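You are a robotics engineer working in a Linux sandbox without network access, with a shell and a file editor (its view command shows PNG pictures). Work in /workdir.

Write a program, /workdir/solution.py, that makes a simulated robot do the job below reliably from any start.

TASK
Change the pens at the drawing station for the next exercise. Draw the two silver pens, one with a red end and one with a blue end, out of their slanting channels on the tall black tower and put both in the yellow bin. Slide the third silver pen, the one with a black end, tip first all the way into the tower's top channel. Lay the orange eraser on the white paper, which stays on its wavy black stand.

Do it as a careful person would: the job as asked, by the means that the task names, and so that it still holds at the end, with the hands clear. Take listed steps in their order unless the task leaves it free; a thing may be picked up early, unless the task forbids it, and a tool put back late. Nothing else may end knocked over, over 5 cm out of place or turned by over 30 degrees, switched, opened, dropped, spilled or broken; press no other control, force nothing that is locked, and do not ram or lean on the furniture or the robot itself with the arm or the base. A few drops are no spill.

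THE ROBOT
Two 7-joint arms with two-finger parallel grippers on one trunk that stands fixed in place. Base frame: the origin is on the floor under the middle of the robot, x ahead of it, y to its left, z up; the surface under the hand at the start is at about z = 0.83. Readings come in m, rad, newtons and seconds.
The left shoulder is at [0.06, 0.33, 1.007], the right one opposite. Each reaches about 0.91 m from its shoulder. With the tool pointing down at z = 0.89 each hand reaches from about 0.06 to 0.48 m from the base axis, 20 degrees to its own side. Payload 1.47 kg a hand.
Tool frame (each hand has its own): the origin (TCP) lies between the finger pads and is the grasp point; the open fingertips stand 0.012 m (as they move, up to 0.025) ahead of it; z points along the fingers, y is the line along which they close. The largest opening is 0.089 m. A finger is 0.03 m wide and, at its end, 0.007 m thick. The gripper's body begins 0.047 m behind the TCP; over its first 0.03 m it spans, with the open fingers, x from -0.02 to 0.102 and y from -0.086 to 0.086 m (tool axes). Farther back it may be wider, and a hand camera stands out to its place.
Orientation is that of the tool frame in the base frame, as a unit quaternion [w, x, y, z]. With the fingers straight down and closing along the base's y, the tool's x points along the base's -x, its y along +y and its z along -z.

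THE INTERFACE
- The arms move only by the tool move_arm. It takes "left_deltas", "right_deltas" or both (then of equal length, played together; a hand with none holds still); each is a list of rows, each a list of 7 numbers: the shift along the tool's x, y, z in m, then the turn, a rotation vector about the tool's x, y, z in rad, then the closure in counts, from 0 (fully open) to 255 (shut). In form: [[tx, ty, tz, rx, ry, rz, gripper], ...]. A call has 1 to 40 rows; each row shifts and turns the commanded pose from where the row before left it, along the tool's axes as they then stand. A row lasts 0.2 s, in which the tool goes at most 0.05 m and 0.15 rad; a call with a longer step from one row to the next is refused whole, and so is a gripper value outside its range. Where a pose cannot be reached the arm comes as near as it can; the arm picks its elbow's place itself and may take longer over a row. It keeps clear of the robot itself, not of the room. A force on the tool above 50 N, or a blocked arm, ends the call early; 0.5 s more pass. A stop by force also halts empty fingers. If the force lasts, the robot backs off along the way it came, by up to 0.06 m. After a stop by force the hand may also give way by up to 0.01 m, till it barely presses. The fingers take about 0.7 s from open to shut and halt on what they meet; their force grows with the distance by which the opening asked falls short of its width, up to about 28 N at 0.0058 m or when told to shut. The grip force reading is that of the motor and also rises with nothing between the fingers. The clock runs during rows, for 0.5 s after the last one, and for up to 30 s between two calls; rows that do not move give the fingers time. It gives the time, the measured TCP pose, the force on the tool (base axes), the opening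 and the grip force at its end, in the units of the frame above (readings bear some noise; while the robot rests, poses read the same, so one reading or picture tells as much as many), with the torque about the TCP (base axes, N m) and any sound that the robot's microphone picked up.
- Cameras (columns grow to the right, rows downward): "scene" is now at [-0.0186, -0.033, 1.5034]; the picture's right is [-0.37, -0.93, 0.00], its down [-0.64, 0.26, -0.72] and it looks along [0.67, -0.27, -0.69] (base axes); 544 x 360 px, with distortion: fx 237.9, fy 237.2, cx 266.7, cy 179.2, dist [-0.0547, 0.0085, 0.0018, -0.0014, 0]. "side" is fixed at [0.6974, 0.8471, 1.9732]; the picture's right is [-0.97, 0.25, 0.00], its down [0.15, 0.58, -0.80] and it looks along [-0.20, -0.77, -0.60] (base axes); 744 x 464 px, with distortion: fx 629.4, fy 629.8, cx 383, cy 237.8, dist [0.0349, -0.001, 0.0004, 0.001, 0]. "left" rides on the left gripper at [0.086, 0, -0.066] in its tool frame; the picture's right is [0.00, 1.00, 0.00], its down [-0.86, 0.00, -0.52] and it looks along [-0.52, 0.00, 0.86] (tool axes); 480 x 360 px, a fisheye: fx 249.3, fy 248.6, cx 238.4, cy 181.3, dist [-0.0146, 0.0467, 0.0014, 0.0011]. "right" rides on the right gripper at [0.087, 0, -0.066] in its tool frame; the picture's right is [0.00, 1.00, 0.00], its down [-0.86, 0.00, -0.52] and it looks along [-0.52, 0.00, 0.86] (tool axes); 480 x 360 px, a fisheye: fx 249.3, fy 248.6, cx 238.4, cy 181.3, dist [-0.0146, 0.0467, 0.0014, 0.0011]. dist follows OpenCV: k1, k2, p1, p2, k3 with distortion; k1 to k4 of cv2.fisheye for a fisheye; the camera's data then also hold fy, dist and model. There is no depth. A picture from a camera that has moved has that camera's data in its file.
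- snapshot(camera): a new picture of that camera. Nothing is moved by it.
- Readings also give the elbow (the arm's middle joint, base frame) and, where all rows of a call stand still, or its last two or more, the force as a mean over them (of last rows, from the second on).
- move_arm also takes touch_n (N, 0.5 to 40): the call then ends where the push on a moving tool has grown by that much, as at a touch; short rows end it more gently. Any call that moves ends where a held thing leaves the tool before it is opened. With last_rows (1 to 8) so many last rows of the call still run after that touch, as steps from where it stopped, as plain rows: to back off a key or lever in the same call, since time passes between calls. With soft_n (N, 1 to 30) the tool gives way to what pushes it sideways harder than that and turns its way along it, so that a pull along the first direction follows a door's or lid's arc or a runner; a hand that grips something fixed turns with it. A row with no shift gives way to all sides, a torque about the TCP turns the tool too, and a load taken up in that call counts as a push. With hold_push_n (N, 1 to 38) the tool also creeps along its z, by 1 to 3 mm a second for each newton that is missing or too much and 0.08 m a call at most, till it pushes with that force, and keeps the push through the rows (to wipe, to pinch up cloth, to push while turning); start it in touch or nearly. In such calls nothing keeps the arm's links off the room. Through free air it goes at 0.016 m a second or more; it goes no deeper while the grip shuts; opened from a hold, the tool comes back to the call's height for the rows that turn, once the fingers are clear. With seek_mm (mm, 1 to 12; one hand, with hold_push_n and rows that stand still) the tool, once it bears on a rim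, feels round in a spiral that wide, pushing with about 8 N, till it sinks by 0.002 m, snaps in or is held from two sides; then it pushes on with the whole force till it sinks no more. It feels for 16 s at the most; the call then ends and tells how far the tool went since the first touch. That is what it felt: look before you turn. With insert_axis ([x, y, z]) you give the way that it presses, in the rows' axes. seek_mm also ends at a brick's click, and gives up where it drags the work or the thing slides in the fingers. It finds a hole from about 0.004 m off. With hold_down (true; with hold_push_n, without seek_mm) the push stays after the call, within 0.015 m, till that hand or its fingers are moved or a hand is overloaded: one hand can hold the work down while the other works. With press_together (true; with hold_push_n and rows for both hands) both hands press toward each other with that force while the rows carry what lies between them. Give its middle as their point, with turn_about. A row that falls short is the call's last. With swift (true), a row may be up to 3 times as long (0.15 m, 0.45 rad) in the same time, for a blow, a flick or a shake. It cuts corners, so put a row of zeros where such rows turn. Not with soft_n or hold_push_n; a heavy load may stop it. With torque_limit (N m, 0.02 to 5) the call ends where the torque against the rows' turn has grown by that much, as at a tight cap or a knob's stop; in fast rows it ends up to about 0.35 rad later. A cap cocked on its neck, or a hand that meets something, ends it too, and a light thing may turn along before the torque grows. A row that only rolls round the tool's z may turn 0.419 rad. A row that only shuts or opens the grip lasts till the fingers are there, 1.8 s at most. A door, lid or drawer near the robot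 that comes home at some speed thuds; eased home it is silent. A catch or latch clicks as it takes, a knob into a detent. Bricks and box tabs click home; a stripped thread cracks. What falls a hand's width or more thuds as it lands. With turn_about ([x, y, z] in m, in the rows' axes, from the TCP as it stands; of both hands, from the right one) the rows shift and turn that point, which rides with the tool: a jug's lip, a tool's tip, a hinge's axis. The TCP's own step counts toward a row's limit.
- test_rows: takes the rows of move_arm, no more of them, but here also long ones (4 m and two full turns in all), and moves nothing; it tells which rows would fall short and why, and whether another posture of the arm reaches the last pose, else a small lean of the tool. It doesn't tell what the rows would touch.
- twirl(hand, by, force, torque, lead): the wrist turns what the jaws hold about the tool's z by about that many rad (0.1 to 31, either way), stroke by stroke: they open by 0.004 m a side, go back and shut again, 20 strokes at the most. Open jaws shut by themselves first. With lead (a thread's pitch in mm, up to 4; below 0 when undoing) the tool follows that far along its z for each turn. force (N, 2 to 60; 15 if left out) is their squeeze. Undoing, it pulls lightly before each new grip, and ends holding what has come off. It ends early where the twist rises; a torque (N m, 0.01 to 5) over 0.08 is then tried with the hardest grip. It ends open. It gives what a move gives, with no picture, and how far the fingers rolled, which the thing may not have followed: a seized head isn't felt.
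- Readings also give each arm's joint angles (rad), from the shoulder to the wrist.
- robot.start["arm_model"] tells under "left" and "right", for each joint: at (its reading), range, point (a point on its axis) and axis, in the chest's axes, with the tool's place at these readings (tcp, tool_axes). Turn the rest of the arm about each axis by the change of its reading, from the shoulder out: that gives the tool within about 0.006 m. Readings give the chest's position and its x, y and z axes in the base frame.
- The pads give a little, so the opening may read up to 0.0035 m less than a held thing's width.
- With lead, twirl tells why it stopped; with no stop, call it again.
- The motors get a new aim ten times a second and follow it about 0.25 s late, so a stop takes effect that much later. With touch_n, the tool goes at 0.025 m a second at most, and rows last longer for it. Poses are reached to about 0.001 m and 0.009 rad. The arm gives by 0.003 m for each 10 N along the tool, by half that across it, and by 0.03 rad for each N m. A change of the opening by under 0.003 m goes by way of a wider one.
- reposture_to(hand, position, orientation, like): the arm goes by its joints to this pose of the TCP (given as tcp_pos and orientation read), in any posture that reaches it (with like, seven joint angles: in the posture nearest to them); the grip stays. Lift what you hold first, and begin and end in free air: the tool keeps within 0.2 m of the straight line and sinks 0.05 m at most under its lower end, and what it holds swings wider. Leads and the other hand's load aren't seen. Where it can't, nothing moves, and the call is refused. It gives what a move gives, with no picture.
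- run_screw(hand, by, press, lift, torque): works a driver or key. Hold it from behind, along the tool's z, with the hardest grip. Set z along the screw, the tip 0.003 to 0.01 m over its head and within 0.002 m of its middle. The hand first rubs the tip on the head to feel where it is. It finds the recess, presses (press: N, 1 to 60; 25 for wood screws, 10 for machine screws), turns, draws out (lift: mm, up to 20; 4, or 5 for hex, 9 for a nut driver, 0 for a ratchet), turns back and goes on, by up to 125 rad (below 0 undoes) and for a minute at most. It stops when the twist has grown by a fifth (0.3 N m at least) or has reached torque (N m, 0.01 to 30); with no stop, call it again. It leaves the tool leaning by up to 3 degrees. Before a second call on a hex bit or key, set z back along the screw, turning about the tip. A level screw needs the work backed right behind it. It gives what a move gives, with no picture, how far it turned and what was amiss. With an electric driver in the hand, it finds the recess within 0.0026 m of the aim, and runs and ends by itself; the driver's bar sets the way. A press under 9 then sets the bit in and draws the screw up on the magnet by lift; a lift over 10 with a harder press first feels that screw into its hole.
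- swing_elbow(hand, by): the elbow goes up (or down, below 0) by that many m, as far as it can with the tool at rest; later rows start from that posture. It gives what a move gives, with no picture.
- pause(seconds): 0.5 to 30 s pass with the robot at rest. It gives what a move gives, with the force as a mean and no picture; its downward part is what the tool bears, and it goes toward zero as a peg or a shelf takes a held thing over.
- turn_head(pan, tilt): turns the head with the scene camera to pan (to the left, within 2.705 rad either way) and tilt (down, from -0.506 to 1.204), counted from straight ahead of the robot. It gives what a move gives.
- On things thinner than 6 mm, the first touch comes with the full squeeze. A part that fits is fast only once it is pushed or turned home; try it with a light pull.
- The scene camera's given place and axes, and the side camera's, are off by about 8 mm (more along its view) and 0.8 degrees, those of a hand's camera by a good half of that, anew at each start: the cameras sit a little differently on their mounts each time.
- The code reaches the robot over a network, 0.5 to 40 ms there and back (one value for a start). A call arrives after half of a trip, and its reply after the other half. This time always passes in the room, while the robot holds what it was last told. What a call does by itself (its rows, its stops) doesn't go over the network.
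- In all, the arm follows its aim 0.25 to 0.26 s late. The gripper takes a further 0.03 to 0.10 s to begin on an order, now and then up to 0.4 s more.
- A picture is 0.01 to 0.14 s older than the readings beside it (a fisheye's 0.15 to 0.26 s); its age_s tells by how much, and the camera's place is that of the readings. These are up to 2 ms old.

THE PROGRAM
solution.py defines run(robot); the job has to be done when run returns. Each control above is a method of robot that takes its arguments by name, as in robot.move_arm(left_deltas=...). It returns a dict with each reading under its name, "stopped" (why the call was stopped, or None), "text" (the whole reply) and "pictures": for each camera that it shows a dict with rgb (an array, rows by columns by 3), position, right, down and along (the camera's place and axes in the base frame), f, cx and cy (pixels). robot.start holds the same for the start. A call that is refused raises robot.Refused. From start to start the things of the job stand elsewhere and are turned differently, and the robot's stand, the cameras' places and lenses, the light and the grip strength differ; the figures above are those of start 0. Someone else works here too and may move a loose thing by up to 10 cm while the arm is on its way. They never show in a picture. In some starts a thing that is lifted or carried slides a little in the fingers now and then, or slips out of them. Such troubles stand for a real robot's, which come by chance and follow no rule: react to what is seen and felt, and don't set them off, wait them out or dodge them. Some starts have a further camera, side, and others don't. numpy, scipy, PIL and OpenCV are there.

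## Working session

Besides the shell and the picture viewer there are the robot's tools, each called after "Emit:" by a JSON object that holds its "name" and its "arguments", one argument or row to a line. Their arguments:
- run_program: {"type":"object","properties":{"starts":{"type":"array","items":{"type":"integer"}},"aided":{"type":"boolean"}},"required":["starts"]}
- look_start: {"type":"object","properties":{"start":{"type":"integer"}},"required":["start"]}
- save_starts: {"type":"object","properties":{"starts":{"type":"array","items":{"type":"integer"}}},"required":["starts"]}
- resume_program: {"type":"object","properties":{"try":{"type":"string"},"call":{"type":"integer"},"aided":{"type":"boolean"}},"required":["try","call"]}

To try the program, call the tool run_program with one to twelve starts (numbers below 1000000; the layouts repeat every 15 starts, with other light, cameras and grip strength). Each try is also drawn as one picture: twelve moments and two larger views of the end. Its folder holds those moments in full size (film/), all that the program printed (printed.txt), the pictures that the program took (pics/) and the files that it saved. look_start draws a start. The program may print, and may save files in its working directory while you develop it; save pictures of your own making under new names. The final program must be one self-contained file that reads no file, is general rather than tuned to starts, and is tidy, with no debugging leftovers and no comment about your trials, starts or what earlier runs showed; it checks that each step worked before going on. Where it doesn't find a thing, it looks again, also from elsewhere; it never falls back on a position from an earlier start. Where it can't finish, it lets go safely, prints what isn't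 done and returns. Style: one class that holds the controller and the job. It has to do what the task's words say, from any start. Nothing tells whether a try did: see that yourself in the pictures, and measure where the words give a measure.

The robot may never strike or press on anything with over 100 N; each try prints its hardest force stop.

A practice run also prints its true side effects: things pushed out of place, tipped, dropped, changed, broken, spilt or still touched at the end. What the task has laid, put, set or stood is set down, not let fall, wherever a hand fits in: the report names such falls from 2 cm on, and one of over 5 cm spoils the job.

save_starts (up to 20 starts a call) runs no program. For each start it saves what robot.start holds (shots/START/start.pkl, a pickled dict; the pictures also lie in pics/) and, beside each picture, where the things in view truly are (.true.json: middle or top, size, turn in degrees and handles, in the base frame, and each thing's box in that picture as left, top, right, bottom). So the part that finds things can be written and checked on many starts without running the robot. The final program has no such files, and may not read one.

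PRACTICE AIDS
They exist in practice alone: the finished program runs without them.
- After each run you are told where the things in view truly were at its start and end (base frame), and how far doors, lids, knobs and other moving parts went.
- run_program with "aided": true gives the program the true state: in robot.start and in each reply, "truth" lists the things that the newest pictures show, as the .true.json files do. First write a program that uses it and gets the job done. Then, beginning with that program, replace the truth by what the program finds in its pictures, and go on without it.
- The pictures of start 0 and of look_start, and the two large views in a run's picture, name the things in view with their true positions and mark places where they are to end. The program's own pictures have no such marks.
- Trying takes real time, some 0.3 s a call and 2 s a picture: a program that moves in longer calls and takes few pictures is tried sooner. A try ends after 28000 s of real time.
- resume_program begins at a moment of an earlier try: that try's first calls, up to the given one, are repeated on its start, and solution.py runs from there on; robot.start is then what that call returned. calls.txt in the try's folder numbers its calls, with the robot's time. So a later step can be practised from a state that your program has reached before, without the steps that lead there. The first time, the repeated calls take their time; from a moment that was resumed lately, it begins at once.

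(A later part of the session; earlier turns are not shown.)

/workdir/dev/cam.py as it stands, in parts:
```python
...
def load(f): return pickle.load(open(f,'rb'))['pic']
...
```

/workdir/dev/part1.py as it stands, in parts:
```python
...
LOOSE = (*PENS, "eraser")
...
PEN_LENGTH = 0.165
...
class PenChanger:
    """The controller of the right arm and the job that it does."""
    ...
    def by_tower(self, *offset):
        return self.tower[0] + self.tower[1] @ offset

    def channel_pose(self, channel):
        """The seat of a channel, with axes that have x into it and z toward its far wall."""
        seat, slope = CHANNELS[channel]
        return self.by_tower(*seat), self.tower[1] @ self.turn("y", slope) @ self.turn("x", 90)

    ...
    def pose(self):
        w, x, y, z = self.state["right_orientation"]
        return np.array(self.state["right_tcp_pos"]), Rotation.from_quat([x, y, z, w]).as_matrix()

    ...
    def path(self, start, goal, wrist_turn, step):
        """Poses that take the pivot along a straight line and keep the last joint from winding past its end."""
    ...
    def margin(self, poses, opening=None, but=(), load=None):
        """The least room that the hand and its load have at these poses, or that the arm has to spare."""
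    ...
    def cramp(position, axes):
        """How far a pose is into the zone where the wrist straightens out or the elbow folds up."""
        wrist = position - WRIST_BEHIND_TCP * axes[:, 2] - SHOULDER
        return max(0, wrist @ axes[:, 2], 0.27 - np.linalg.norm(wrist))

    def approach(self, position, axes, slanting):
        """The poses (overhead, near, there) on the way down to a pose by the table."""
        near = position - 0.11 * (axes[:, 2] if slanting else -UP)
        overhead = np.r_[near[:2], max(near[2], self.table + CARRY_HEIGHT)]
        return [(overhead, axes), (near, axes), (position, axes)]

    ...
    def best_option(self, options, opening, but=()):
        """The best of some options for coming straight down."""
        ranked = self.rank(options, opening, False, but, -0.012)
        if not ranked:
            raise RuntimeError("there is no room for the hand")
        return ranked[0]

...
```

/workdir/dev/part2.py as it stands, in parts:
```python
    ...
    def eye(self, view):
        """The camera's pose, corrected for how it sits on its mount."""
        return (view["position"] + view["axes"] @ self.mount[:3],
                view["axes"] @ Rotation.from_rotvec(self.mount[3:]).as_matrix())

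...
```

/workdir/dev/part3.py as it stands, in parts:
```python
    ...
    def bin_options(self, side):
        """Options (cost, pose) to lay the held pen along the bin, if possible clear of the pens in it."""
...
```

```bash
cd /workdir; head -300 dev/part3.py
```

```text
    def spot(self, view, name, plane=None, radius=None):
        """Note where a thing is, if it shows in this picture within the station; tells whether it does."""
        if name == "bin":
            place = self.spot_bin(view)
        elif name == "paper":
            place = self.spot_paper(view)
        elif name == "eraser":
            place = self.spot_eraser(view, plane[0], radius)
        else:
            place = self.spot_pen(view, name, plane, radius)
        if place is None:
            return False
        offset = ((place[0] - self.tower[0]) @ self.tower[1])[:2]
        # Glare can make the pens in the bin seem black, so the rest of the table is searched first.
        doubtful = name == "black pen" and not self.vain_searches and self.is_inside_bin(place)
        if doubtful or (offset != np.clip(offset, *STATION)).any():
            return False
        self.places[name] = place
        return True

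    def level_plane(self, name, point, height=0.0):
        """The plane in which a thing lies at a height over the table, round a point."""
        return np.r_[point[:2], self.table + height + self.size_of(name)[2] / 2], self.downward(0)

    def confirm(self, view, name):
        """Look at a loose thing from either side as well, for it may lie on something or lean on it."""
        place, (position, hand) = self.places.pop(name), self.pose()
        sightings = [(self.eye(view)[0], place)]
        for side in (0.07, -0.07):
            pose = position + side * place[1][:, 1], hand
            if self.margin([pose]) > 0.005:
                self.travel(*pose)
                view = self.look()
                if self.spot(view, name, (place[0], self.downward(0)), 0.13):
                    sightings.append((self.eye(view)[0], self.places.pop(name)))
        for count in (3, 2):
            for chosen in itertools.combinations(sightings, count):
                place = self.triangulate(name, chosen)
                if place:
                    self.places[name] = place
                    return True
        return False

    def spot_loose(self, view, name, point):
        """Whether a loose thing shows on the table round a point or on the stand, also from either side."""
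        if self.spot(view, name, self.level_plane(name, point), 0.35):
            return self.confirm(view, name)
        if "paper" in self.places:
            if self.spot(view, name, self.level_plane(name, self.places["paper"][0], PAPER_HEIGHT), 0.2):
                if self.is_on_stand(self.places[name][0]):
                    return self.confirm(view, name)
                del self.places[name]
        return False

    def spot_neighbours(self, view, name):
        centre = self.places[name][0]
        for other in LOOSE:
            if other != name and other not in self.pens_in_tower:
                self.spot(view, other, self.level_plane(other, centre), 0.16)
                if other in self.places and np.linalg.norm((self.places[other][0] - centre)[:2]) < 0.008:
                    del self.places[other]

    def spot_again(self, view, name):
        """Note where a thing shows in a close look; a pen that has stayed put needs no test of its colour."""
        centre, axes = self.places[name]
        place = name in PENS and self.spot_pen(view, None, (centre + PEN_DOT[0] * axes[:, 0], axes), 0.018)
        if place:
            self.places[name] = place
        return bool(place) or self.spot(view, name, (centre, axes), 0.18)

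    def look_at(self, target, slant=0, distance=0.4):
        """A picture of a target along a line that slants outward, or as near to that as there is room for."""
        yaw = self.bearing(target - SHOULDER) / 2
        poses = []
        for more, farther, lead in itertools.product(range(0, 40, 8), (0, 0.06), (19, 12, 5)):
            eye = target - (distance + farther) * self.downward(yaw, slant + more)[:, 2]
            axes = self.downward(yaw, slant + more + lead)
            poses.append((eye - axes @ CAMERA, axes))
        self.travel(*max(poses, key=lambda pose: min(self.margin([pose]), 0.02) - 0.3 * self.cramp(*pose)))
        return self.look()

    def find(self, name):
        """Look for a thing where it was last seen, then all over the table; returns the picture."""
        if name in self.places:
            self.leads[name] = self.places[name][0]
        lead = self.leads.get(name, self.by_tower(*FIRST_LOOKS.get(name, OPEN_TABLE), 0))
        points = [(self.by_tower(x, y, 0), slant) for x, y, slant in SEARCH_POINTS]
        points.sort(key=lambda point: np.linalg.norm((point[0] - lead)[:2]))
        height, first_slant = (PAPER_HEIGHT, 19) if name == "paper" else (0, 0)
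        for point, slant in [(lead, first_slant)] + points:
            view = self.look_at(np.r_[point[:2], self.table + height],
                                slant + (0, 12, -9)[self.vain_searches % 3], (0.4, 0.34)[self.vain_searches % 2])
            if self.spot(view, name) if name in FIRST_LOOKS else self.spot_loose(view, name, point):
                return view
        if name in LOOSE:
            self.places.pop(name, None)
        self.vain_searches += 1
        raise RuntimeError(f"the {name} was not found")

    def has_moved(self, name, before, tolerance):
        (old, old_axes), (new, new_axes) = before, self.places[name]
        turned = abs(self.nearest_angle(self.bearing(new_axes[:, 0]) - self.bearing(old_axes[:, 0]), 0))
        if name not in PENS:
            turned = min(turned, 180 - turned)
        return np.linalg.norm(new - old) > tolerance or turned > 600 * tolerance

    # ------------------------------------------------------------------ picking up and setting down

    @staticmethod
    def fingertip_drop(axes, opening, normal=UP):
        """How far the lowest corner of a finger is below the TCP."""
        return np.abs(normal @ axes) @ [0.015, opening / 2 + 0.007, FINGERTIP]

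    def grasps(self, name, opening, wanted_lean):
        """Options (cost, hand pose, the thing's pose in the tool's axes) to grip a thing that lies."""
        centre, axes = self.places[name]
        if name == "eraser":
            holds = [(abs(x) * 150, x, flip) for x in (0, 0.012, -0.012) for flip in (0, 180)]
        else:
            holds = [(0, PEN_SHAFT_GRIP - PEN_LENGTH / 2, 0)]
            holds += [(4 + abs(x) * 20, x, flip) for x in (0, 0.02, -0.02, 0.04, -0.04) for flip in (0, 180)]
        options = []
        for (cost, x, flip), lean, roll in itertools.product(holds, (0, 10, 20, 32, -10, -20, -32), (0, 10, -10)):
            hand = axes @ self.turn("z", flip) @ self.turn("x", roll) @ self.turn("y", lean)
            underside = centre + axes @ (x, 0, self.size_of(name)[2] / 2 - 0.0015)
            position = centre + x * axes[:, 0]
            for ground, normal in ((underside, -axes[:, 2]), ((self.table + 0.0015) * UP, UP)):
                lack = self.fingertip_drop(hand, opening, normal) - (position - ground) @ normal
                position = position + hand[:, 2] * max(lack, 0) / (hand[:, 2] @ normal)
            cost += abs(lean - wanted_lean) / 8 + abs(roll) / 5 + self.winding(position, hand) / 180
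            cost += 4 * (name != "eraser" and lean != 0)
            if hand[2, 2] < -0.6:
                held = (centre - position) @ hand, self.turn("y", -lean) @ self.turn("z", flip)
                options.append((cost, (position, hand), held))
        return options

    def pressing_pose(self, point, yaw, roll):
        """The pose in which the lowest edge of the shut fingers is at a point."""
        hand = self.downward(yaw, 0, roll)
        return point - hand @ (0, -0.007 * np.sign(hand[2, 1].round(3)), FINGERTIP), hand

    def presses(self, name):
        """Options (cost, hand pose, point, yaw, roll) to press the shut fingers on a thing."""
        centre, axes = self.places[name]
        top = -self.size_of(name)[2] / 2
        if name == "eraser":
            contacts = [(abs(x) * 150, (x, 0, top)) for x in (0, 0.012, -0.012)]
        else:
            contacts = [(abs(y) * 150, PEN_DOT + (0, y, 0)) for y in (0, 0.005, -0.005)]
            contacts += [(2, (x, 0, top)) for x in (0, 0.04, -0.04)]
        rolls = (0, 12, -12, 20, -20, 28, -28, 38, -38, 48, -48, 60, -60)
        options = []
        for (cost, contact), turn, roll in itertools.product(contacts, range(0, 360, 30), rolls):
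            point, yaw = centre + axes @ contact, self.bearing(axes[:, 0]) + turn
            pose = self.pressing_pose(point, yaw, roll)
            options.append((cost + abs(roll) / 15 + 40 * point[2] + self.winding(*pose) / 180, pose, point, yaw, roll))
        return options

    def plan_drag(self, name, opening):
        """The hand's poses at both ends of a stroke that draws a thing to where it can be gripped."""
        centre, axes = self.places[name]
        grasps = [option[1] for option in sorted(self.grasps(name, opening, 0), key=lambda option: option[0])[:36]]
        presses = self.rank(self.presses(name), 0.001, True, [name], -0.002)[:24]

        def merit(shift):
            """Loose things may be pushed along, so the room to them counts for less."""
            shifted = [(position + shift, hand) for position, hand in grasps]
            fixed, every = (max((self.margin([pose], opening, but) for pose in shifted), default=0)
                            for but in (LOOSE, [name]))
            astray = np.linalg.norm((centre + shift - self.by_tower(*OPEN_TABLE, 0))[:2])
            return 2 * min(fixed, 0.004) + min(every, 0.008) - 0.1 * astray

        for shift in sorted(self.shifts((0.015, 0.035, 0.07)), key=merit, reverse=True):
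            for (_, start, point, yaw, roll), share in itertools.product(presses, (1, 0.3)):
                position, hand = end = self.pressing_pose(point + shift, yaw, share * roll)
                lying = self.level_plane(name, centre + shift)[0], self.downward(self.bearing(axes[:, 0]))
                load = {"name": name, "pose": ((lying[0] - position) @ hand, hand.T @ lying[1])}
                way = self.path(start, end, 0, 0.012) + self.path(end, self.approach(*end, True)[1], 0, 0.03)
                if self.margin([end], 0.001, LOOSE, load) > -0.002 and self.margin(way, 0.001, LOOSE) > -0.002:
                    return start, end
        raise RuntimeError(f"there is no room to draw the {name} clear")

    def drag_clear(self, name, opening):
        """Press the shut fingers on a thing that cannot be gripped and draw it toward free room."""
        self.rise()
        (position, hand), (goal, last_hand) = self.plan_drag(name, opening)
        overhead, near, _ = self.approach(position + 0.008 * UP, hand, True)
        self.grip(0)
        self.travel(*overhead)
        self.move(*near, step=0.02)
        if self.move(position + 0.008 * UP, hand, touch_n=5):
            self.move(position - 0.012 * UP, hand, touch_n=3)
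            self.move(goal + self.pose()[0] - position, last_hand, step=0.006,
                      hold_push_n=4, insert_axis=(-hand[2]).tolist())
        self.move(self.pose()[0] + 0.01 * UP, step=0.01)
        self.back_away(0.1)
        self.find("bin")
        self.spot_neighbours(self.find(name), name)

    def line_up(self, name, opening, wanted_lean):
        """Bring the open hand near a thing till a close look finds it as expected; returns the grasp."""
        for _ in range(6):
            planned = self.places[name]
            options = self.rank(self.grasps(name, opening, wanted_lean), opening, True, [name], 0)
            if not options:
                self.drag_clear(name, opening)
                continue
            overhead, near, _ = self.approach(*options[0][1], True)
            self.grip(opening)
            self.travel(*overhead)
            self.move(*near, step=0.02)
            view = self.look()
            self.spot_neighbours(view, name)
            if not self.spot_again(view, name):
                self.find(name)
            elif not self.has_moved(name, planned, 0.02):
                options = self.rank(self.grasps(name, opening, wanted_lean), opening, True, [name], -0.002)
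                if options and np.linalg.norm(options[0][1][1] - near[1]) < 0.4:
                    return options[0][1:]
            elif name in PENS or self.is_on_stand(planned[0]):
                self.find(name)
        raise RuntimeError(f"the hand cannot be lined up with the {name}")

    def pick_up(self, name, toward, wanted_lean=0):
        """Grip a thing that lies and bring it up to the carrying height, on its way toward a point."""
        opening, least, most = (0.044, 0.008, 0.026) if name == "eraser" else (0.028, 0.012, 0.018)
        if name not in self.places:
            self.find(name)
        (position, axes), held = self.line_up(name, opening, wanted_lean)
        place = self.places[name]
        self.move(position - 0.06 * axes[:, 2], axes, step=0.015)
        self.move(position, axes, touch_n=6)
        if self.touched():
            self.back_away(0.0015)
        if np.linalg.norm(self.pose()[0] - position) < 0.008:
            self.grip(0)
        if self.holds() and least < self.state["right_gripper_width"] < most:
            square = name in PENS and abs(place[1][2, 0]) < 0.01 and held[1][0, 0] > 0.999 and held[0][0] > 0.03
            self.cargo = {"name": name, "pose": held, "fit for the channel": square}
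            if not square or self.spot_pen_in_hand():
                del self.places[name]
                self.back_away(0.03)
                self.check_cargo()
                self.rise(toward)
                self.check_cargo()
                return
            self.cargo = None
        self.grip(opening)
        self.back_away(0.05)
        self.find(name)
        if not self.has_moved(name, place, 0.008):
            self.drag_clear(name, opening)
        raise RuntimeError(f"the fingers did not get the {name} as planned")

    def resting_pose(self, spot, axes):
        """The hand's pose with its load over a spot in these axes and its fingertips at the spot's height."""
        centre, held = self.cargo["pose"]
        hand = axes @ held.T
        return np.r_[(spot - hand @ centre)[:2], spot[2] + self.fingertip_drop(hand, 0.02)], hand

    def set_down(self, pose, touch, doubt):
        """Ease the load down till it touches and let go, unless it touches too early; tells whether it let go."""
        overhead, near, (position, axes) = self.approach(*pose, False)
        self.move(*overhead, step=0.02)
        self.move(*near, step=0.02)
        self.check_cargo()
        self.move(position + 0.012 * UP, axes, touch_n=touch)
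        if not self.state["stopped"]:
            self.move(position - doubt * UP, axes, step=0.001, touch_n=touch / 2)
        released = self.holds() and self.pose()[0][2] < position[2] + max(doubt, 0.025)
        if released:
            if self.touched():
                self.move(self.pose()[0] + 0.003 * UP)
            self.grip(self.state["right_gripper_width"] + 0.012)
            self.leads[self.cargo["name"]] = self.load_centre()
            self.cargo = None
        self.move(self.pose()[0] + 0.03 * UP, step=0.01)
        self.move(np.r_[self.pose()[0][:2], overhead[0][2]], step=0.025)
        self.check_cargo()
        return released

    def lay_aside(self):
        """Set the load down on a free part of the table, turned so that it is easy to pick up again."""
        options = []
        for x, y, yaw in itertools.product((0, -0.04, -0.08), (0, 0.06, 0.12, 0.2), range(-90, 181, 30)):
            spot = np.r_[self.by_tower(MID_TABLE[0] + x, MID_TABLE[1] + y, 0)[:2], self.table]
            axes = self.downward(yaw)
            room = self.margin([(spot + axes @ (PEN_SHAFT_GRIP - PEN_LENGTH / 2, 0, -0.05), axes)], 0.05)
            cost = 10 * np.hypot(x, y) + abs(yaw - 45) / 30 + 400 * max(0, 0.02 - room)
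            options.append((cost, self.resting_pose(spot, axes)))
        pose = self.best_option(options, 0.07)[1]
        self.travel(*self.approach(*pose, False)[0])
        if not self.set_down(pose, 4, 0.004):
            raise RuntimeError("the table is not free there")

    def let_go(self):
        """Put down whatever is still held: on a free part of the table, or else on what is below."""
        try:
            self.check_cargo()
            if self.cargo:
```

```bash
cd /workdir; tail -n +301 dev/part3.py
```

```text
                self.lay_aside()
        except (RuntimeError, self.robot.Refused) as trouble:
            print("Setback:", trouble)
            self.cargo = None
            if self.holds():
                self.move(np.r_[self.pose()[0][:2], self.table], touch_n=4)
                self.grip(self.state["right_gripper_width"] + 0.012)
                self.rise()

    # ------------------------------------------------------------------ the channels

    def draw_out(self, name):
        """Grip a pen's head from the side and draw it out along its channel."""
        seat, axes = self.channel_pose(self.pens_in_tower[name])
        grasp = seat + axes @ (-0.001, 0.001, -0.007)
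        self.grip(0.034)
        self.travel(grasp + axes @ (-0.004, 0, -0.06), axes)
        self.move(grasp + axes @ (-0.004, 0, 0), axes, touch_n=6)
        self.move(grasp, axes, touch_n=4)
        if np.linalg.norm(self.pose()[0] - grasp) < 0.005:
            self.grip(0)
        if self.holds() and 0.016 < self.state["right_gripper_width"] < 0.025:
            self.cargo = {"name": name, "pose": (np.array([0.001 + PEN_LENGTH / 2, 0, 0.007]), np.eye(3))}
            if self.move(grasp - 0.015 * axes[:, 0], axes, touch_n=15):
                self.move(grasp - 0.185 * axes[:, 0], axes, step=0.015)
            if self.holds() and (grasp - self.pose()[0]) @ axes[:, 0] > 0.16:
                del self.pens_in_tower[name]
                return
        self.leave_channel()
        self.push_home(name)
        raise RuntimeError(f"the {name} did not come out with the fingers")

    def leave_channel(self):
        self.cargo = None
        self.grip(0.04)
        self.back_away(0.06)

    def slide_in(self, name):
        """Guide the held pen into the top channel as far as the fingers can go, and let go of it."""
        seat, axes = self.channel_pose("top")
        self.travel(seat + axes @ (-0.165, 0.003, -0.017), axes)
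        held = self.spot_pen_in_hand()
        self.check_cargo()
        if held is None:
            raise RuntimeError(f"the {name} does not sit well in the fingers")
        if held != name:
            self.cargo["name"] = held
            self.put_in_bin(0)
            raise RuntimeError(f"the {held} was taken for the {name}")
        centre = self.cargo["pose"][0]
        at_mouth = CHANNEL_MOUTH - centre[0] - PEN_LENGTH / 2
        for side in (0, 0.006, -0.006):
            line = seat + axes @ (0, 0.003, side - centre[2])
            outside = line + (at_mouth - 0.02) * axes[:, 0]
            self.move(outside, axes, step=0.015)
            self.settle(outside, axes)
            self.check_cargo()
            for _ in range(5):
                self.move(line, axes, touch_n=6)
                depth = (self.pose()[0] - seat) @ axes[:, 0]
                if depth > -0.008 or not self.holds():
                    self.pens_in_tower[name] = "top"
                    self.leave_channel()
                    return
                if depth < at_mouth + 0.01:
                    break
                self.command("pause", seconds=0.5)
                line += axes @ np.clip(0.0005 * (self.state["right_wrist_force"] @ axes) * (0, 1, 1), -0.003, 0.003)
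                self.move(line + (depth - 0.002) * axes[:, 0], axes)
            self.move(line + (at_mouth - 0.02) * axes[:, 0], axes, step=0.01)
        raise RuntimeError(f"the {name} does not go into the channel")

    def push_home(self, name):
        """Push a pen in with the side of the fingers; tells whether it was felt to stop at its seat."""
        seat, axes = self.channel_pose(self.pens_in_tower[name])
        self.grip(0.008)
        behind = seat + axes @ (-0.125, -0.015, -0.007)
        self.travel(behind - 0.05 * axes[:, 2], axes)
        self.move(behind, axes, touch_n=6)
        for force in (5, 12):
            self.move(seat + axes @ (-0.005, 0, -0.007), axes, touch_n=force)
            short = (seat - self.pose()[0]) @ axes[:, 0] - 0.015
            if not self.touched() or short < 0.003:
                break
        if not self.touched():
            del self.pens_in_tower[name]
            self.leads[name] = seat - 0.1 * axes[:, 0]
        home = self.touched() and short < 0.003
        self.move(self.pose()[0] - 0.012 * axes[:, 0], axes, step=0.01)
        self.back_away(0.07)
        return home

    def is_seen_home(self):
        """Whether a dot on the side of a pen's head, however that is rolled, shows at the top channel's seat."""
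        seat, axes = self.channel_pose("top")
        dot = seat + axes @ (PEN_HEAD / 2, 0, -PEN_HEAD / 2)
        for offset in ((-0.045, 0, -0.07), (-0.03, 0.02, -0.08), (-0.06, -0.02, -0.06)):
            self.travel(seat + axes @ offset, axes)
            dots = self.head_dots(self.look(), None, dot, 0.02, axes)
            if any((np.abs((place - dot) @ axes)[:2] < (0.005, PEN_HEAD / 2)).all() for place, _ in dots):
                return True
        return False

    # ------------------------------------------------------------------ the bin and the paper

    def bin_options(self, side):
        """Options (cost, pose) to lay the held pen along the bin, if possible clear of the pens in it."""
        centre, axes = self.places["bin"]
        options = []
        for flip, lean, aside, ahead in itertools.product((0, 180), (0, -8), (1, 0, -1), (0.013, -0.013)):
            lengthwise = axes @ self.turn("z", flip)
            spot = centre + BIN_FLOOR * UP + 0.017 * aside * axes[:, 1] + ahead * lengthwise[:, 0]
            roll = -14 * aside * (lengthwise[:, 1] @ axes[:, 1])
            pose = self.resting_pose(spot, lengthwise @ self.turn("x", roll) @ self.turn("y", lean))
            cost = 3 * abs(aside - side) + abs(lean) / 16 + (ahead < 0) + self.winding(*pose) / 45
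            options.append((cost + 300 * max(0, -self.margin([pose], 0.028)), pose))
        return options

    def put_in_bin(self, side):
        for _ in range(4):
            planned = self.places["bin"]
            pose = self.best_option(self.bin_options(side), 0.028, LOOSE)[1]
            self.travel(*self.approach(*pose, False)[0])
            if not self.spot(self.look(), "bin") or self.has_moved("bin", planned, 0.015):
                self.find("bin")
                continue
            self.places["bin"] = planned
            if self.set_down(pose, 5, 0.003):
                return
            side = 0
        raise RuntimeError("the pen does not go down into the bin")

    def is_inside_bin(self, pen):
        if "bin" not in self.places:
            return False
        (centre, axes), (middle, bin_axes) = pen, self.places["bin"]
        ends = (centre + np.outer((-0.08, 0.08), axes[:, 0]) - middle) @ bin_axes
        return (np.abs(ends) < np.array(BIN_SIZE[:3]) + 0.002).all()

    def is_seen_in_bin(self, name):
        """Whether the dot on a pen's head shows on the floor of the bin, and no end of it outside."""
        view = self.find("bin")
        centre, axes = self.places["bin"]
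        for shift in (0.05, -0.05, None):
            if self.spot(view, name, self.level_plane(name, centre), 0.15):
                return self.is_inside_bin(self.places[name])
            for dot, contrast in self.head_dots(view, name, centre + (BIN_FLOOR + PEN_HEAD) * UP, 0.15):
                if contrast > 0.25 and (np.abs((dot - centre) @ axes)[:2] < BIN_SIZE[:2]).all():
                    return True
            if shift:
                view = self.look_at(centre + shift * axes[:, 0], distance=0.33)
        return False

    def paper_options(self, leans):
        """Options (cost, pose, lean) for the hand over the near half of the paper."""
        centre = self.places["paper"][0]
        heading = self.bearing(centre - SHOULDER)
        spot = centre - 0.035 * self.turn("z", heading)[:, 0]
        return [(abs(lean) / 8 + abs(yaw) / 180, (spot + FINGERTIP * UP, self.downward(heading + yaw, lean)), lean)
                for lean in leans for yaw in range(-150, 181, 30)]

    def is_seen_on_paper(self):
        view = self.find("paper")
        for slant in (6, 29, None):
            centre, axes = self.places["paper"]
            place = self.spot_eraser(view, centre + UP * ERASER_SIZE[2] / 2, 0.2)
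            if place and (np.abs((place[0] - centre) @ axes)[:2] < np.array(PAPER_SIZE) / 2 - 0.03).all():
                return True
            if slant:
                view = self.look_at(centre, slant, 0.3)
        return False

    # ------------------------------------------------------------------ the job

    def clear_pen(self, name):
        """Bring the red or the blue pen into the bin, from its channel or from where it has fallen."""
        if name in self.pens_in_tower:
            self.find("bin")
            self.draw_out(name)
        elif self.is_seen_in_bin(name):
            return
        else:
            self.find(name)
            if self.is_inside_bin(self.places[name]):
                return
            self.pick_up(name, self.by_tower(*MID_TABLE, 0))
        self.put_in_bin(1 if name == "red pen" else -1)
        if not self.is_seen_in_bin(name):
            raise RuntimeError(f"the {name} does not show in the bin")

    def load_pen(self, name):
        """Bring the black pen all the way into the top channel."""
        if name not in self.pens_in_tower:
            if "top" in self.pens_in_tower.values():
                raise RuntimeError("the top channel is not free")
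            for _ in range(3):
                self.pick_up(name, self.by_tower(*MID_TABLE, 0))
                if self.cargo["fit for the channel"]:
                    break
                self.lay_aside()
            else:
                raise RuntimeError(f"the {name} cannot be gripped behind its middle")
            self.slide_in(name)
        if not (self.push_home(name) and self.is_seen_home()):
            raise RuntimeError(f"the {name} is not all the way in the channel")

    def lay_eraser(self, name):
        """Lay the eraser on the paper, gripped at the lean with which the arm gets there."""
        if name in self.places or name not in self.leads:
            self.find("paper")
        elif self.is_seen_on_paper():
            return
        lean = self.best_option(self.paper_options((0, 10, 20)), 0.03, ["paper"])[2]
        self.pick_up(name, self.places["paper"][0], lean)
        options = [(cost, self.resting_pose(position - FINGERTIP * UP, axes))
                   for cost, (position, axes), _ in self.paper_options((0, 8, -8, 16, -16))]
        pose = self.best_option(options, 0.03, ["paper"])[1]
        self.travel(*self.approach(*pose, False)[0])
        if not self.set_down(pose, 2, 0.035):
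            raise RuntimeError("the eraser touched something above the paper")
        if not self.is_seen_on_paper():
            raise RuntimeError("the eraser does not show on the paper")

    def survey(self):
        """Find what the hand has to keep clear of."""
        view = self.find("paper")
        for loose in ("black pen", "eraser"):
            self.spot(view, loose, self.level_plane(loose, self.by_tower(*OPEN_TABLE, 0)), 0.3)
        self.find("bin")

    def attempt(self, times, step, *names):
        """Try a step till it works; gives up sooner on a thing that is nowhere to be found."""
        self.vain_searches = 0
        for _ in range(times):
            try:
                step(*names)
                return True
            except (RuntimeError, self.robot.Refused) as trouble:
                print("Setback:", trouble)
                self.let_go()
            if self.vain_searches >= SEARCHES:
                break
        return False

    def run(self):
        steps = [(self.clear_pen, "red pen", "the red pen is not in the bin"),
                 (self.clear_pen, "blue pen", "the blue pen is not in the bin"),
                 (self.load_pen, "black pen", "the black pen is not all the way in the top channel"),
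                 (self.lay_eraser, "eraser", "the eraser is not on the paper")]
        ready = self.attempt(3, self.find_tower)
        if ready:
            self.attempt(3, self.survey)
        undone = [failure for step, name, failure in steps
                  if not (ready and self.attempt(ATTEMPTS, step, name))]
        self.attempt(1, self.rise)
        print("Not done: " + "; ".join(undone) if undone else "The job is done.")


def run(robot):
    PenChanger(robot).run()
```

```bash
cd /workdir/dev; cat off.py; echo ------; cat cr0.py; echo ------; cat bn1.py; echo -----; cat dbg.py; echo ----; cat lg.sh; ls ../runs | tail -20
```

```text
import sys,pickle,time,numpy as np,cv2
np.set_printoptions(precision=3,suppress=True,linewidth=170)
import os
src=''.join(open(f'/workdir/dev/part{k}.py').read() for k in (1,2,3) if os.path.exists(f'/workdir/dev/part{k}.py'))
G={};exec(compile(src,'sol','exec'),G);globals().update({k:v for k,v in G.items() if not k.startswith('__')})
class Rb: start={'right_gripper_width':0.089}
OFF={0:(0,0),2:(.1,-.15),3:(.1,-.1),5:(.05,-.15),8:(.05,-.05),9:(.1,0),10:(.05,-.05),11:(.1,-.1),13:(.1,-.1),14:(.05,-.1)}
M,C,obs=pickle.load(open('/workdir/dev/ba1.pkl','rb'))
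def mk(s=None):
    P=PenChanger(Rb)
    if s is not None: P.mount=C[s];P.tower=np.array([.5484+OFF[s][0],-.363+OFF[s][1],1.2164]),np.eye(3)
    return P
def ld(f):
    d=pickle.load(open(f,'rb'));return PenChanger.develop(d['pic']),{t['name'].split()[0]:t for t in d['truth'] or []},d
def ang(a,m=360): return (a+m/2)%m-m/2
------
from off import *
import glob,re
for lg in sorted(glob.glob('/workdir/runs/035*/log.txt')+glob.glob('/workdir/runs/028*/log.txt')):
    L=open(lg).read().split('\n'); out=[]
    for i,l in enumerate(L):
        if ' PLAN ' in l and 'draw_out move_' in L[i-1]:
            j=i+1
            while 'LOOK' not in L[j] and 'FAIL' not in L[j]: j+=1
            n=sum('reach move_' in x for x in L[i:j])
            out.append(f"cost {l.split()[3]} yaw {l.split('yaw')[1].split()[0]} {float(L[j].split()[0])-float(l.split()[0]):.1f}s n{n}{' FAIL'*('FAIL' in L[j])}")
    print(lg[14:26],int(lg[23:26])%15,' | '.join(out))
------
import off
from off import *
import glob,re,multiprocessing as mp
s=off.src.replace('        return (np.r_[values[:2], self.table], self.downward(values[2])) if score > 0.75','        self.ag,self.sc,self.climb=agreement,score,climb\n        return (np.r_[values[:2], self.table], self.downward(values[2])) if score > 0.75')
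H={};exec(s,H)
def one(f):
    d=pickle.load(open(f,'rb')); P=H['PenChanger'](Rb); P.mount=d['mount'];P.tower=d['tower'];P.table=d['table'];P.cargo=d['cargo'];P.places=d['places']
    t=[x for x in d['truth'] if x['name'].startswith('parts')]
    if not t or 'bin' not in P.places: return
    t=t[0]; r=P.spot_bin(P.develop(d['pic']))
    if not hasattr(P,'ag'): return
    c,a=P.places['bin']; pr=np.r_[c[:2],P.bearing(a[:,0])]
    e=np.linalg.norm(c[:2]-t['centre'][:2]); eb=np.linalg.norm(r[0][:2]-t['centre'][:2]) if r else -1
    sh=[P.sc-P.ag(pr+np.r_[k*a[:2,j],0]) for j in (0,1) for k in (0.02,-0.02)]
    return f[14:],round(e*1000),round(eb*1000),round(P.sc,3),round(P.sc-P.ag(pr),3),np.round(sh,3)
J=[]
for lg in sorted(glob.glob('/workdir/runs/02[5-8]*/log.txt')+glob.glob('/workdir/runs/03[15]*/log.txt')):
    for l in open(lg):
        w=l.split()
        if len(w)>3 and w[1]=='LOOK' and 'IN' in w and w[3] in('put_in_bin','find'): J.append(os.path.dirname(lg)+f'/{w[2]}.pkl')
if __name__=='__main__':
    with mp.Pool(2) as p: R=[r for r in p.map(one,J) if r]
    for r in sorted(R,key=lambda r:-r[4])[:14]+[r for r in R if '158' in r[0]]: print(*r)
    print(np.percentile([r[4] for r in R],[5,50,75,90]),np.percentile([r[5] for r in R],[0,5,50],axis=0))
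-----


# ---- practice only
import pickle as _pk, sys as _sys, traceback as _tb, time as _time
class _Dbg(PenChanger):
    n = 0
    seen = {}
    def L(self, *a):
        with open('log.txt', 'a') as f:
            with np.printoptions(precision=3, suppress=True, linewidth=200): print(f"{self.state['t']:.1f}", *a, file=f)
    def command(self, control, **kw):
        super().command(control, **kw); r = self.state; p, R = self.pose()
        st = [f.name for f in _tb.extract_stack()[:-1] if f.name not in ('command', 'move', 'run', 'attempt', '<listcomp>', '<module>', 'w')]
        st = [s for s in st if hasattr(PenChanger, s)]
        if control != 'pause':
            self.L(' ', '>'.join(st[-3:]), control[:5], p, 'q', np.round(r['right_joint angles'], 1), 'F', r['right_wrist_force'], 'w', r['right_gripper_width'], (r['stopped'] or '')[:45], r.get('sound', '') or '')
    def look(self):
        self.command('pause', seconds=0.5); r = self.robot.snapshot(camera='right'); _Dbg.n += 1
        who = [f.name for f in _tb.extract_stack()[:-1] if hasattr(PenChanger, f.name) and f.name not in ('look_at', 'look')][-1]
        _pk.dump({'pic': r['pictures']['right'], 'read': {k: v for k, v in self.state.items() if k != 'pictures'}, 'truth': r.get('truth'), 'mount': self.mount, 'tower': self.tower, 'table': self.table, 'places': self.places, 'cargo': self.cargo, 'pens_in_tower': self.pens_in_tower, 'leads': self.leads, 'opening': self.opening}, open(f'v{self.n:03d}.pkl', 'wb'))
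        self.now = {t['name'].split()[0]: t for t in r.get('truth') or []}; x = ''
        if self.cargo and self.cargo['name'].split()[0] in self.now:
            t = self.now[self.cargo['name'].split()[0]]; p, R = self.pose(); x = f"IN {((np.array(t['centre']) - p) @ R * 1000).round(1)} tilt {t['tilt']}"
        self.L('LOOK', f'v{self.n:03d}', who, x)
        return self.develop(r['pictures']['right'])
    def spot(self, view, name, *a):
        ok = super().spot(view, name, *a); t = self.now.get({'bin': 'parts', 'paper': 'white'}.get(name, name.split()[0]))
        self.L('SPOT', name, ok and (self.places[name][0], round(self.bearing(self.places[name][1][:, 0]))), t and (t['centre'], t.get('yaw'), t.get('tilt')) or ''); return ok
    def confirm(self, view, name):
        ok = super().confirm(view, name); t = self.now.get(name.split()[0])
        self.L('SPOT3', name, ok and (self.places[name][0], round(self.bearing(self.places[name][1][:, 0])), round(np.degrees(np.arcsin(self.places[name][1][2, 0])))), t and (t['centre'], t.get('yaw'), t.get('tilt')) or ''); return ok
    def rank(self, options, opening, slanting, but, least):
        r = super().rank(options, opening, slanting, but, least)
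        if not r: self.L('PLAN none'); return r
        o = r[0]; self.L('PLAN', len(r), round(o[0], 2), o[1][0], 'z', o[1][1][:, 2], 'yaw', round(self.yaw_of(o[1][1])), 'room', round(self.margin([o[1]], opening, but), 4)); return r
    def plan_drag(self, name, opening):
        a, b = super().plan_drag(name, opening); self.L('PLAN drag', a[0], a[1][:, 2], round(self.yaw_of(a[1])), b[0] - a[0], b[1][:, 2]); return a, b
def _wrap(name):
    def w(self, *a, **k):
        try: r = getattr(PenChanger, name)(self, *a, **k)
        except (RuntimeError, self.robot.Refused) as e: self.L('FAIL', name, e); raise
        self.L('RET', name, r if not isinstance(r, dict) else '', self.cargo['pose'][0] if name == 'spot_pen_in_hand' else '')
        if name == 'find_tower': self.L('TOWER', (self.tower[0] * 1000).round(1), round(self.bearing(self.tower[1][:, 0]), 2), self.mount * 1000)
        return r
    setattr(_Dbg, name, w)
for _n in 'find_tower measure_tower fit_tower spot_pen_in_hand push_home is_seen_home is_seen_in_bin is_seen_on_paper set_down clear_pen load_pen lay_eraser survey lay_aside drag_clear unwind'.split(): _wrap(_n)
def run(robot):
    _Dbg(robot).run()
----
#!/bin/bash
# lg.sh run from to [all|noq]
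awk -v a=${2:-0} -v b=${3:-99999} '$1>=a && $1<=b' /workdir/runs/$1/log.txt | sed 's/array(//g; s/\[ */[/g; s/  */ /g; s/the force on the tool changed by as much as w/TOUCH/; s/ move_ / /; s/\([^0-9]\)0\.\([0-9]\)/\1.\2/g' | if [ "$4" = all ]; then cat; elif [ "$4" = noq ]; then sed 's/ q \[[^]]*\]//'; else grep -E 'LOOK|SPOT|PLAN|RET|FAIL|TOWER|TOUCH|left the|thud|force|block' | sed 's/ q \[[^]]*\]//'; fi | cut -c1-190
030_start147
030_start148
031_start141
031_start143
031_start147
032_start141
033_start141
034_start141
035_start149
035_start150
035_start151
035_start152
035_start153
035_start154
035_start155
035_start156
035_start157
035_start158
035_start159
035_start160
```

```bash
cd /workdir/dev; python3 cr0.py; ./lg.sh 035_start155 0 200 all | awk '/draw_out/{c++} c>=4' | head -60 | cut -c1-170
```

```text
028_start105 0 cost 6.46 yaw 177 13.6s n2 | cost 11.49 yaw 177 11.7s n2
028_start111 6 cost 4.94 yaw -171 11.9s n3 | cost 6.17 yaw -172 11.3s n3
028_start116 11 cost 4.56 yaw 96 6.3s n1 | cost 4.5 yaw 96 7.0s n1
028_start117 12 cost 3.33 yaw -89 8.6s n2 | cost 3.34 yaw -90 6.2s n1
028_start118 13 cost 2.84 yaw 30 4.5s n1 | cost 2.87 yaw 29 3.9s n1
028_start119 14 cost 3.91 yaw -113 7.7s n1 | cost 3.95 yaw -114 6.9s n1
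028_start120 0 cost 6.4 yaw 177 13.6s n2 | cost 11.64 yaw 176 11.5s n2
028_start121 1 cost 4.28 yaw -135 10.0s n2 | cost 4.35 yaw -136 9.9s n2
028_start122 2 cost 2.95 yaw 33 4.8s n1 | cost 2.98 yaw 32 4.2s n1
028_start123 3 cost 3.83 yaw 74 5.7s n1 | cost 3.97 yaw 74 5.0s n1
028_start124 4 cost 4.83 yaw -165 11.8s n3 | cost 4.91 yaw -166 11.1s n3
028_start125 5 cost 5.27 yaw 179 14.4s n3 | cost 7.2 yaw 178 13.7s n3
035_start149 14 cost 3.92 yaw -113 7.9s n1 | cost 3.94 yaw -113 7.0s n1
035_start150 0 cost 6.39 yaw 177 12.8s n2 | cost 10.14 yaw 176 12.0s n2
035_start151 1 cost 4.26 yaw -134 2.1s n1 FAIL | cost 4.36 yaw -137 10.0s n2
035_start152 2 cost 2.96 yaw 33 4.7s n1 | cost 2.97 yaw 32 4.1s n1
035_start153 3 cost 3.81 yaw 74 5.7s n1 | cost 3.96 yaw 74 5.1s n1
035_start154 4 cost 4.84 yaw -166 12.1s n3 | cost 4.91 yaw -166 13.0s n3
035_start155 5 cost 5.47 yaw 179 14.6s n3 | cost 7.04 yaw 178 9.1s n2 FAIL
035_start156 6 cost 4.95 yaw -172 12.7s n3 | cost 6.34 yaw -172 13.0s n4
035_start157 7 cost 4.76 yaw -170 2.2s n1 FAIL | cost 6.58 yaw -170 11.4s n3
035_start158 8 cost 18.89 yaw 161 8.0s n1 | cost 16.55 yaw 160 8.8s n1
035_start159 9 cost 3.32 yaw -71 8.2s n2 | cost 3.32 yaw -72 6.0s n1
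035_start160 10 cost 4.26 yaw 90 6.1s n1 | cost 4.21 yaw 90 5.5s n1
50.0 clear_pen>draw_out>grip [.6 -.507 1.218] q [-.4 .3 .6 1.7 -1.6 1.8 -0. ] F [-.7, .5, -.8] w .0199 
51.2 clear_pen>draw_out [.585 -.507 1.224] q [-.4 .2 .6 1.7 -1.6 1.8 -0. ] F [.6, .4, .1] w .0199 
54.2 clear_pen>draw_out [.427 -.507 1.283] q [-.4 -.4 .5 2.1 -1.4 1.6 -.2] F [.1, -.3, -.5] w .0199 
54.2 PLAN 13 5.47 [.558 -.629 .864] z [.129 -.245 -.961] yaw 179 room .0051
56.0 travel>go_round>reach [.313 -.457 1.196] q [-.2 -.8 .6 2.6 -1.2 1.6 -.1] F [-.4, -.2, -.3] w .0199 
57.1 go_round>reach>raise_elbow swing [.313 -.457 1.195] q [.2 -.7 .3 2.6 -1.3 1.9 0. ] F [-.4, .1, -.2] w .0199 
66.0 travel>go_round>reach [.47 -.463 1.187] q [-.4 -.3 .2 1.7 -.2 1.5 2.9] F [.1, .4, -1.8] w .0199 
67.8 travel>go_round>reach [.555 -.632 1.079] q [-.5 .2 0. 1.6 -.2 1.2 2.7] F [.0, .6, -.4] w .0199 
68.8 LOOK v008 put_in_bin IN [82.1 -.2 6.3] tilt 82
68.8 SPOT bin ([.495, -.613, .831]), -3) ([.489, -.614, .892], 88.0, 0)
70.5 clear_pen>put_in_bin>set_down [.558 -.628 1.081] q [-.5 .2 0. 1.6 -.2 1.2 2.7] F [.8, -.4, -.7] w .0199 
72.5 clear_pen>put_in_bin>set_down [.557 -.629 .975] q [-.5 .2 -0. 1.8 -.2 .9 2.8] F [.3, .1, -1.2] w .0199 
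77.7 clear_pen>put_in_bin>set_down [.561 -.63 .876] q [-.5 .3 -0. 2. -.2 .6 2.8] F [.5, .2, -.5] w .0197 
81.1 clear_pen>put_in_bin>set_down [.558 -.628 .866] q [-.5 .3 -0. 2. -.3 .6 2.9] F [-.5, -.4, -.3] w .0201 stopped in row 14 (right hand): the force on 
81.8 clear_pen>put_in_bin>set_down [.558 -.627 .869] q [-.5 .3 -0. 2. -.2 .6 2.9] F [-1.2, .0, .0] w .0201 
82.7 put_in_bin>set_down>grip [.559 -.628 .869] q [-.5 .3 -0. 2. -.2 .6 2.9] F [.1, .2, -.2] w .0315 
84.0 clear_pen>put_in_bin>set_down [.558 -.626 .899] q [-.5 .3 -0. 2. -.2 .7 2.8] F [.2, -.3, .7] w .0315 
86.2 clear_pen>put_in_bin>set_down [.558 -.629 1.08 ] q [-.4 .2 -.1 1.6 -.2 1.1 2.7] F [.2, -.9, 1.0] w .0315 
86.2 RET set_down True 
91.7 travel>go_round>reach [.433 -.594 1.14 ] q [-.5 -.3 -.1 2. .1 1.2 -.4] F [-.5, .0, -.5] w .0315 
92.7 LOOK v009 find 
92.7 SPOT bin ([.49 , -.615, .831]), -2) ([.489, -.614, .892], 88.0, 0)
92.7 SPOT red pen ([.481, -.639, .84 ]), -179) ([.479, -.638, .843], 91.0, 89)
92.7 RET is_seen_in_bin True 
92.7 RET clear_pen None 
95.0 travel>go_round>reach [.431 -.597 1.139] q [-.5 -.3 -.2 2. .1 1.2 -.4] F [.2, -.2, -.3] w .0315 
96.0 LOOK v010 find 
96.0 SPOT bin ([.49 , -.614, .831]), -2) ([.489, -.614, .892], 88.0, 0)
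98.1 clear_pen>draw_out>grip [.431 -.597 1.139] q [-.5 -.3 -.2 2. .1 1.2 -.4] F [-.7, -.2, .1] w .0337 
102.8 travel>go_round>reach [.438 -.465 1.118] q [-.4 -.2 .7 2.3 -1.3 1.7 .4] F [.1, -.4, .0] w .0337 
104.5 travel>go_round>reach [.595 -.447 1.152] q [-.3 .4 .7 1.7 -1.6 2. .2] F [-.5, .5, -.4] w .0337 
105.5 go_round>reach>raise_elbow swing [.595 -.446 1.152] q [-.1 .4 .5 1.7 -1.6 1.9 .2] F [-.6, .5, -1.1] w .0337 
109.1 clear_pen>draw_out [.597 -.503 1.157] q [-.2 .3 .4 1.7 -1.6 1.8 .2] F [.3, -.8, -1.3] w .0337 
109.8 clear_pen>draw_out [.598 -.508 1.153] q [-.2 .3 .4 1.7 -1.6 1.8 .2] F [.1, -.2, 1.2] w .0337 
110.7 clear_pen>draw_out>grip [.598 -.508 1.153] q [-.2 .3 .4 1.7 -1.6 1.8 .2] F [.0, .6, .2] w .02 
111.8 clear_pen>draw_out [.583 -.506 1.157] q [-.2 .3 .4 1.8 -1.6 1.8 .2] F [.3, -.3, -.7] w .02 
114.7 clear_pen>draw_out [.421 -.507 1.206] q [-.2 -.4 .4 2.3 -1.4 1.6 .1] F [.1, .6, -.9] w .02 
114.7 PLAN 13 7.04 [.561 -.601 .862] z [.01 .242 -.97 ] yaw 178 room .0039
116.3 travel>go_round>reach [.309 -.458 1.19 ] q [-.1 -.7 .5 2.6 -1.2 1.7 0. ] F [-.3, -1.0, .1] w .0195 
117.4 go_round>reach>raise_elbow swing [.31 -.458 1.19 ] q [.2 -.7 .3 2.6 -1.3 1.9 .1] F [-.9, -.7, -1.4] w .0195 
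123.8 travel>go_round>reach [.457 -.416 1.181] q [-.2 .2 -.3 1.2 .4 2.2 2.1] F [.1, -.7, .2] w .0 stopped in row 30 (right hand): the held thin 
123.8 FAIL clear_pen the blue pen slipped out of the fingers
125.0 travel>go_round>reach [.438 -.463 1.114] q [-.2 .1 -.3 1.5 .3 2. 2. ] F [.1, -.3, .2] w .0 
129.8 travel>go_round>reach [.441 -.462 1.119] q [.1 -.6 -.3 2.2 -.2 1.2 .2] F [-.2, -.9, .0] w .0 
131.3 travel>go_round>reach [.432 -.597 1.139] q [.2 -.4 -.7 2. -.2 1.2 -.2] F [.2, -.4, .0] w .0 
132.3 LOOK v011 find 
132.3 SPOT bin ([.49 , -.614, .831]), -2) ([.489, -.614, .892], 88.0, 0)
132.3 SPOT blue pen False ([-.109, -.549, .009], 19.0, 89)
134.8 travel>go_round>reach [.483 -.599 1.069] q [.2 -.2 -.7 2. -.1 1. -.2] F [.8, -.2, .2] w .0 
135.8 LOOK v012 is_seen_in_bin 
135.8 SPOT blue pen False ([-.109, -.549, .009], 19.0, 89)
137.1 look_at>travel>rise [.483 -.6 1.081] q [.2 -.2 -.7 2. -.1 1. -.2] F [.0, -1.0, .2] w .0 
139.0 travel>go_round>reach [.382 -.593 1.071] q [0. -.6 -.6 2.3 -.3 1. -.1] F [-.3, .7, .0] w .0 
140.0 LOOK v013 is_seen_in_bin 
140.0 SPOT blue pen False ([-.109, -.549, .009], 19.0, 89)
140.0 RET is_seen_in_bin False 
142.6 travel>go_round>reach [.399 -.415 1.141] q [.1 -.7 -.3 2.2 -.2 1.3 0. ] F [-.3, .3, .1] w .0 
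143.6 go_round>reach>raise_elbow swing [.399 -.415 1.141] q [-.1 -.7 -.1 2.2 -0. 1.3 -.1] F [-.7, -.6, -.8] w .0 
144.7 LOOK v014 find 
144.7 SPOT blue pen False ([-.109, -.549, .009], 19.0, 89)
```

```bash
cd /workdir/dev; cat > gr0.py <<'E'
from off import *
import glob,re,itertools,multiprocessing as mp
def cases():
    seen=set()
    for lg in sorted(glob.glob('/workdir/runs/035*/log.txt')+glob.glob('/workdir/runs/028*/log.txt')):
        lay=int(lg[23:26])%15
        if lay in seen: continue
        f=[l.split()[2] for l in open(lg) if ' LOOK ' in l and 'put_in_bin' in l][0]
        seen.add(lay); yield lay,os.path.dirname(lg)+f'/{f}.pkl'
def setup(f,ch):
    d=pickle.load(open(f,'rb')); P=PenChanger(Rb); P.tower=d['tower'];P.table=d['table'];P.places=d['places']
    P.cargo={'name':'red pen','pose':(np.array([0.001+PEN_LENGTH/2,0,.007]),np.eye(3))}
    seat,ax=P.channel_pose(ch); pos=seat+ax@(-0.186,.001,-.007)
    q=Rotation.from_matrix(ax).as_quat()
    P.state={'right_gripper_width':.02,'right_tcp_pos':pos,'right_orientation':[q[3],*q[:3]],'right_joint angles':[0]*6+[-0.1]}
    goal=P.approach(*P.best_option(P.bin_options(1 if ch=='top' else -1),0.028,LOOSE)[1],False)[0]
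    return P,goal
def marg(P,goal,back,two):
    here,pivot=P.pose(),P.pivot(); axes=goal[1]
    det=[] if back is None else ([(back,here[1]),(back,axes)] if two else [(back,axes)])
    route=[(p-h@pivot,h) for p,h in det]+[goal]
    poses=P.path(here,route[0],-6,.04)
    for a,b in zip(route,route[1:]): poses+=P.path(a,b,0,.04)
    return P.margin(poses)-min(.03,P.margin([here,goal])),max(P.cramp(*p) for p in poses)
C=[(x,y,z) for x in(-.08,-.11,-.14,-.17) for y in (.05,.1,.15) for z in (-.1,-.14,-.18)]+[(-.16,.05,-.1),(-.21,.05,-.05)]
def one(c):
    lay,f=c; out=[]
    for ch in('top','middle'):
        P,goal=setup(f,ch)
        out.append((lay,ch,marg(P,goal,None,0),[[marg(P,goal,P.by_tower(*b),t) for t in(0,1)] for b in C]))
    return out
if __name__=='__main__':
    with mp.Pool(2) as p: R=sum(p.map(one,sorted(cases())),[])
    need=[r for r in R if r[2][0]<-.005]
    print([(r[0],r[1][0]) for r in need])
    for i,b in enumerate(C):
        print(b,' '.join(''.join('+' if m>=-.005 and c<.02 else 'c' if m>=-.005 else '.' for m,c in r[3][i]) for r in need))
E
time python3 gr0.py
```

```text
[(0, 't'), (0, 'm'), (1, 't'), (1, 'm'), (4, 't'), (4, 'm'), (5, 't'), (5, 'm'), (6, 't'), (6, 'm'), (7, 't'), (7, 'm'), (9, 't'), (12, 't')]
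(-0.08, 0.05, -0.1) .. .. .. .. .. .. .. .. .. .. .. .. .. ..
(-0.08, 0.05, -0.14) .. .. .. .. .. .. .. .. .. .. .. .. .. ..
(-0.08, 0.05, -0.18) .. .. .. .. .. .. .. .. .. .. .. .. .. ..
(-0.08, 0.1, -0.1) .. .. .. .. .. .. .. .. .. .. .. .. .. ..
(-0.08, 0.1, -0.14) .. .. .. .. .. .. .. .. .. .. .. .. .. ..
(-0.08, 0.1, -0.18) .. .. .+ .. .+ .. .. .. .. .. .. .. .+ .+
(-0.08, 0.15, -0.1) ++ .. .. .. .. .. .. .. .. .. .. .. .. ..
(-0.08, 0.15, -0.14) ++ .. .. .. .. .. .. .. .. .. .. .. .. ..
(-0.08, 0.15, -0.18) .. .. .. .. .. .. .. .. .. .. .. .. .. .+
(-0.11, 0.05, -0.1) .. .. .+ .. .. .. .. .. .. .. .. .. .+ .+
(-0.11, 0.05, -0.14) .. .. .+ .. .. .. .. .. .. .. .. .. .+ .+
(-0.11, 0.05, -0.18) .. .. .+ .. .. .. .. .. .. .. .. .. .+ .+
(-0.11, 0.1, -0.1) ++ .. .. .. .. .. .. .. .. .. .. .. .. .+
(-0.11, 0.1, -0.14) .+ .. .+ .. .+ .. .. .. .. .. .. .. .+ .+
(-0.11, 0.1, -0.18) .+ .. .+ .+ .+ .. .. .. .. .. .. .. .+ .+
(-0.11, 0.15, -0.1) ++ .+ .. .. .. .. .. .. .. .. .. .. .. ..
(-0.11, 0.15, -0.14) ++ .+ .. .. .+ .. .. .. .. .. .. .. .. .+
(-0.11, 0.15, -0.18) +. .+ .+ .+ .+ .. .. .. .. .. .. .. .+ .+
(-0.14, 0.05, -0.1) ++ .. .+ .. .+ .. .. .. .. .. .. .. .+ .+
(-0.14, 0.05, -0.14) ++ .. .+ .. .+ .. .. .. .. .. .. .. .+ .+
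(-0.14, 0.05, -0.18) ++ .. .+ .. .+ .. .. .. .. .. .+ .. .+ .+
(-0.14, 0.1, -0.1) ++ .+ .+ .+ .+ .. .. .. .. .. .. .. .+ .+
(-0.14, 0.1, -0.14) ++ .+ .+ .+ .+ .. .. .. .. .. .. .. .+ .+
(-0.14, 0.1, -0.18) ++ .c .+ ++ .+ .. .. .. .+ .. .+ .. .+ .+
(-0.14, 0.15, -0.1) ++ ++ .+ .. .+ .. .. .. .. .. .. .. .. .+
(-0.14, 0.15, -0.14) ++ ++ .+ .+ .+ .+ .. .. .. .. .. .. .+ .+
(-0.14, 0.15, -0.18) ++ +c .+ .+ .+ .+ .. .. .+ .. .+ .. .+ .+
(-0.17, 0.05, -0.1) ++ ++ .+ .+ .+ .. .. .. .. .. .+ .. .+ .+
(-0.17, 0.05, -0.14) ++ +c .+ .+ .+ .. .. .. .+ .. .+ .. .+ .+
(-0.17, 0.05, -0.18) ++ +c .+ .+ .+ .. .. .. .+ .. .+ .. ++ ++
(-0.17, 0.1, -0.1) ++ ++ .+ .+ .+ .+ .+ .. .. .. .. .. .+ .+
(-0.17, 0.1, -0.14) ++ +c .+ ++ .+ .+ .+ .. .+ .. .+ .. .+ .+
(-0.17, 0.1, -0.18) ++ +c .+ ++ .+ .. .+ .. .+ .. .+ .. .+ ++
(-0.17, 0.15, -0.1) ++ ++ .+ .+ .+ .+ .. .. .. .. .. .. .+ .+
(-0.17, 0.15, -0.14) ++ ++ .+ .+ .+ .+ .. .. .+ .. .+ .. .+ .+
(-0.17, 0.15, -0.18) ++ +c .+ ++ .+ .+ .. .. .+ .+ .+ .+ .+ ++
(-0.16, 0.05, -0.1) ++ ++ .+ .+ .+ .. .. .. .. .. .. .. .+ .+
(-0.21, 0.05, -0.05) ++ ++ .+ .+ .+ .+ .+ .. .. .. .+ .. .+ .+
real	0m32.832s
user	0m45.635s
sys	0m0.217s
```

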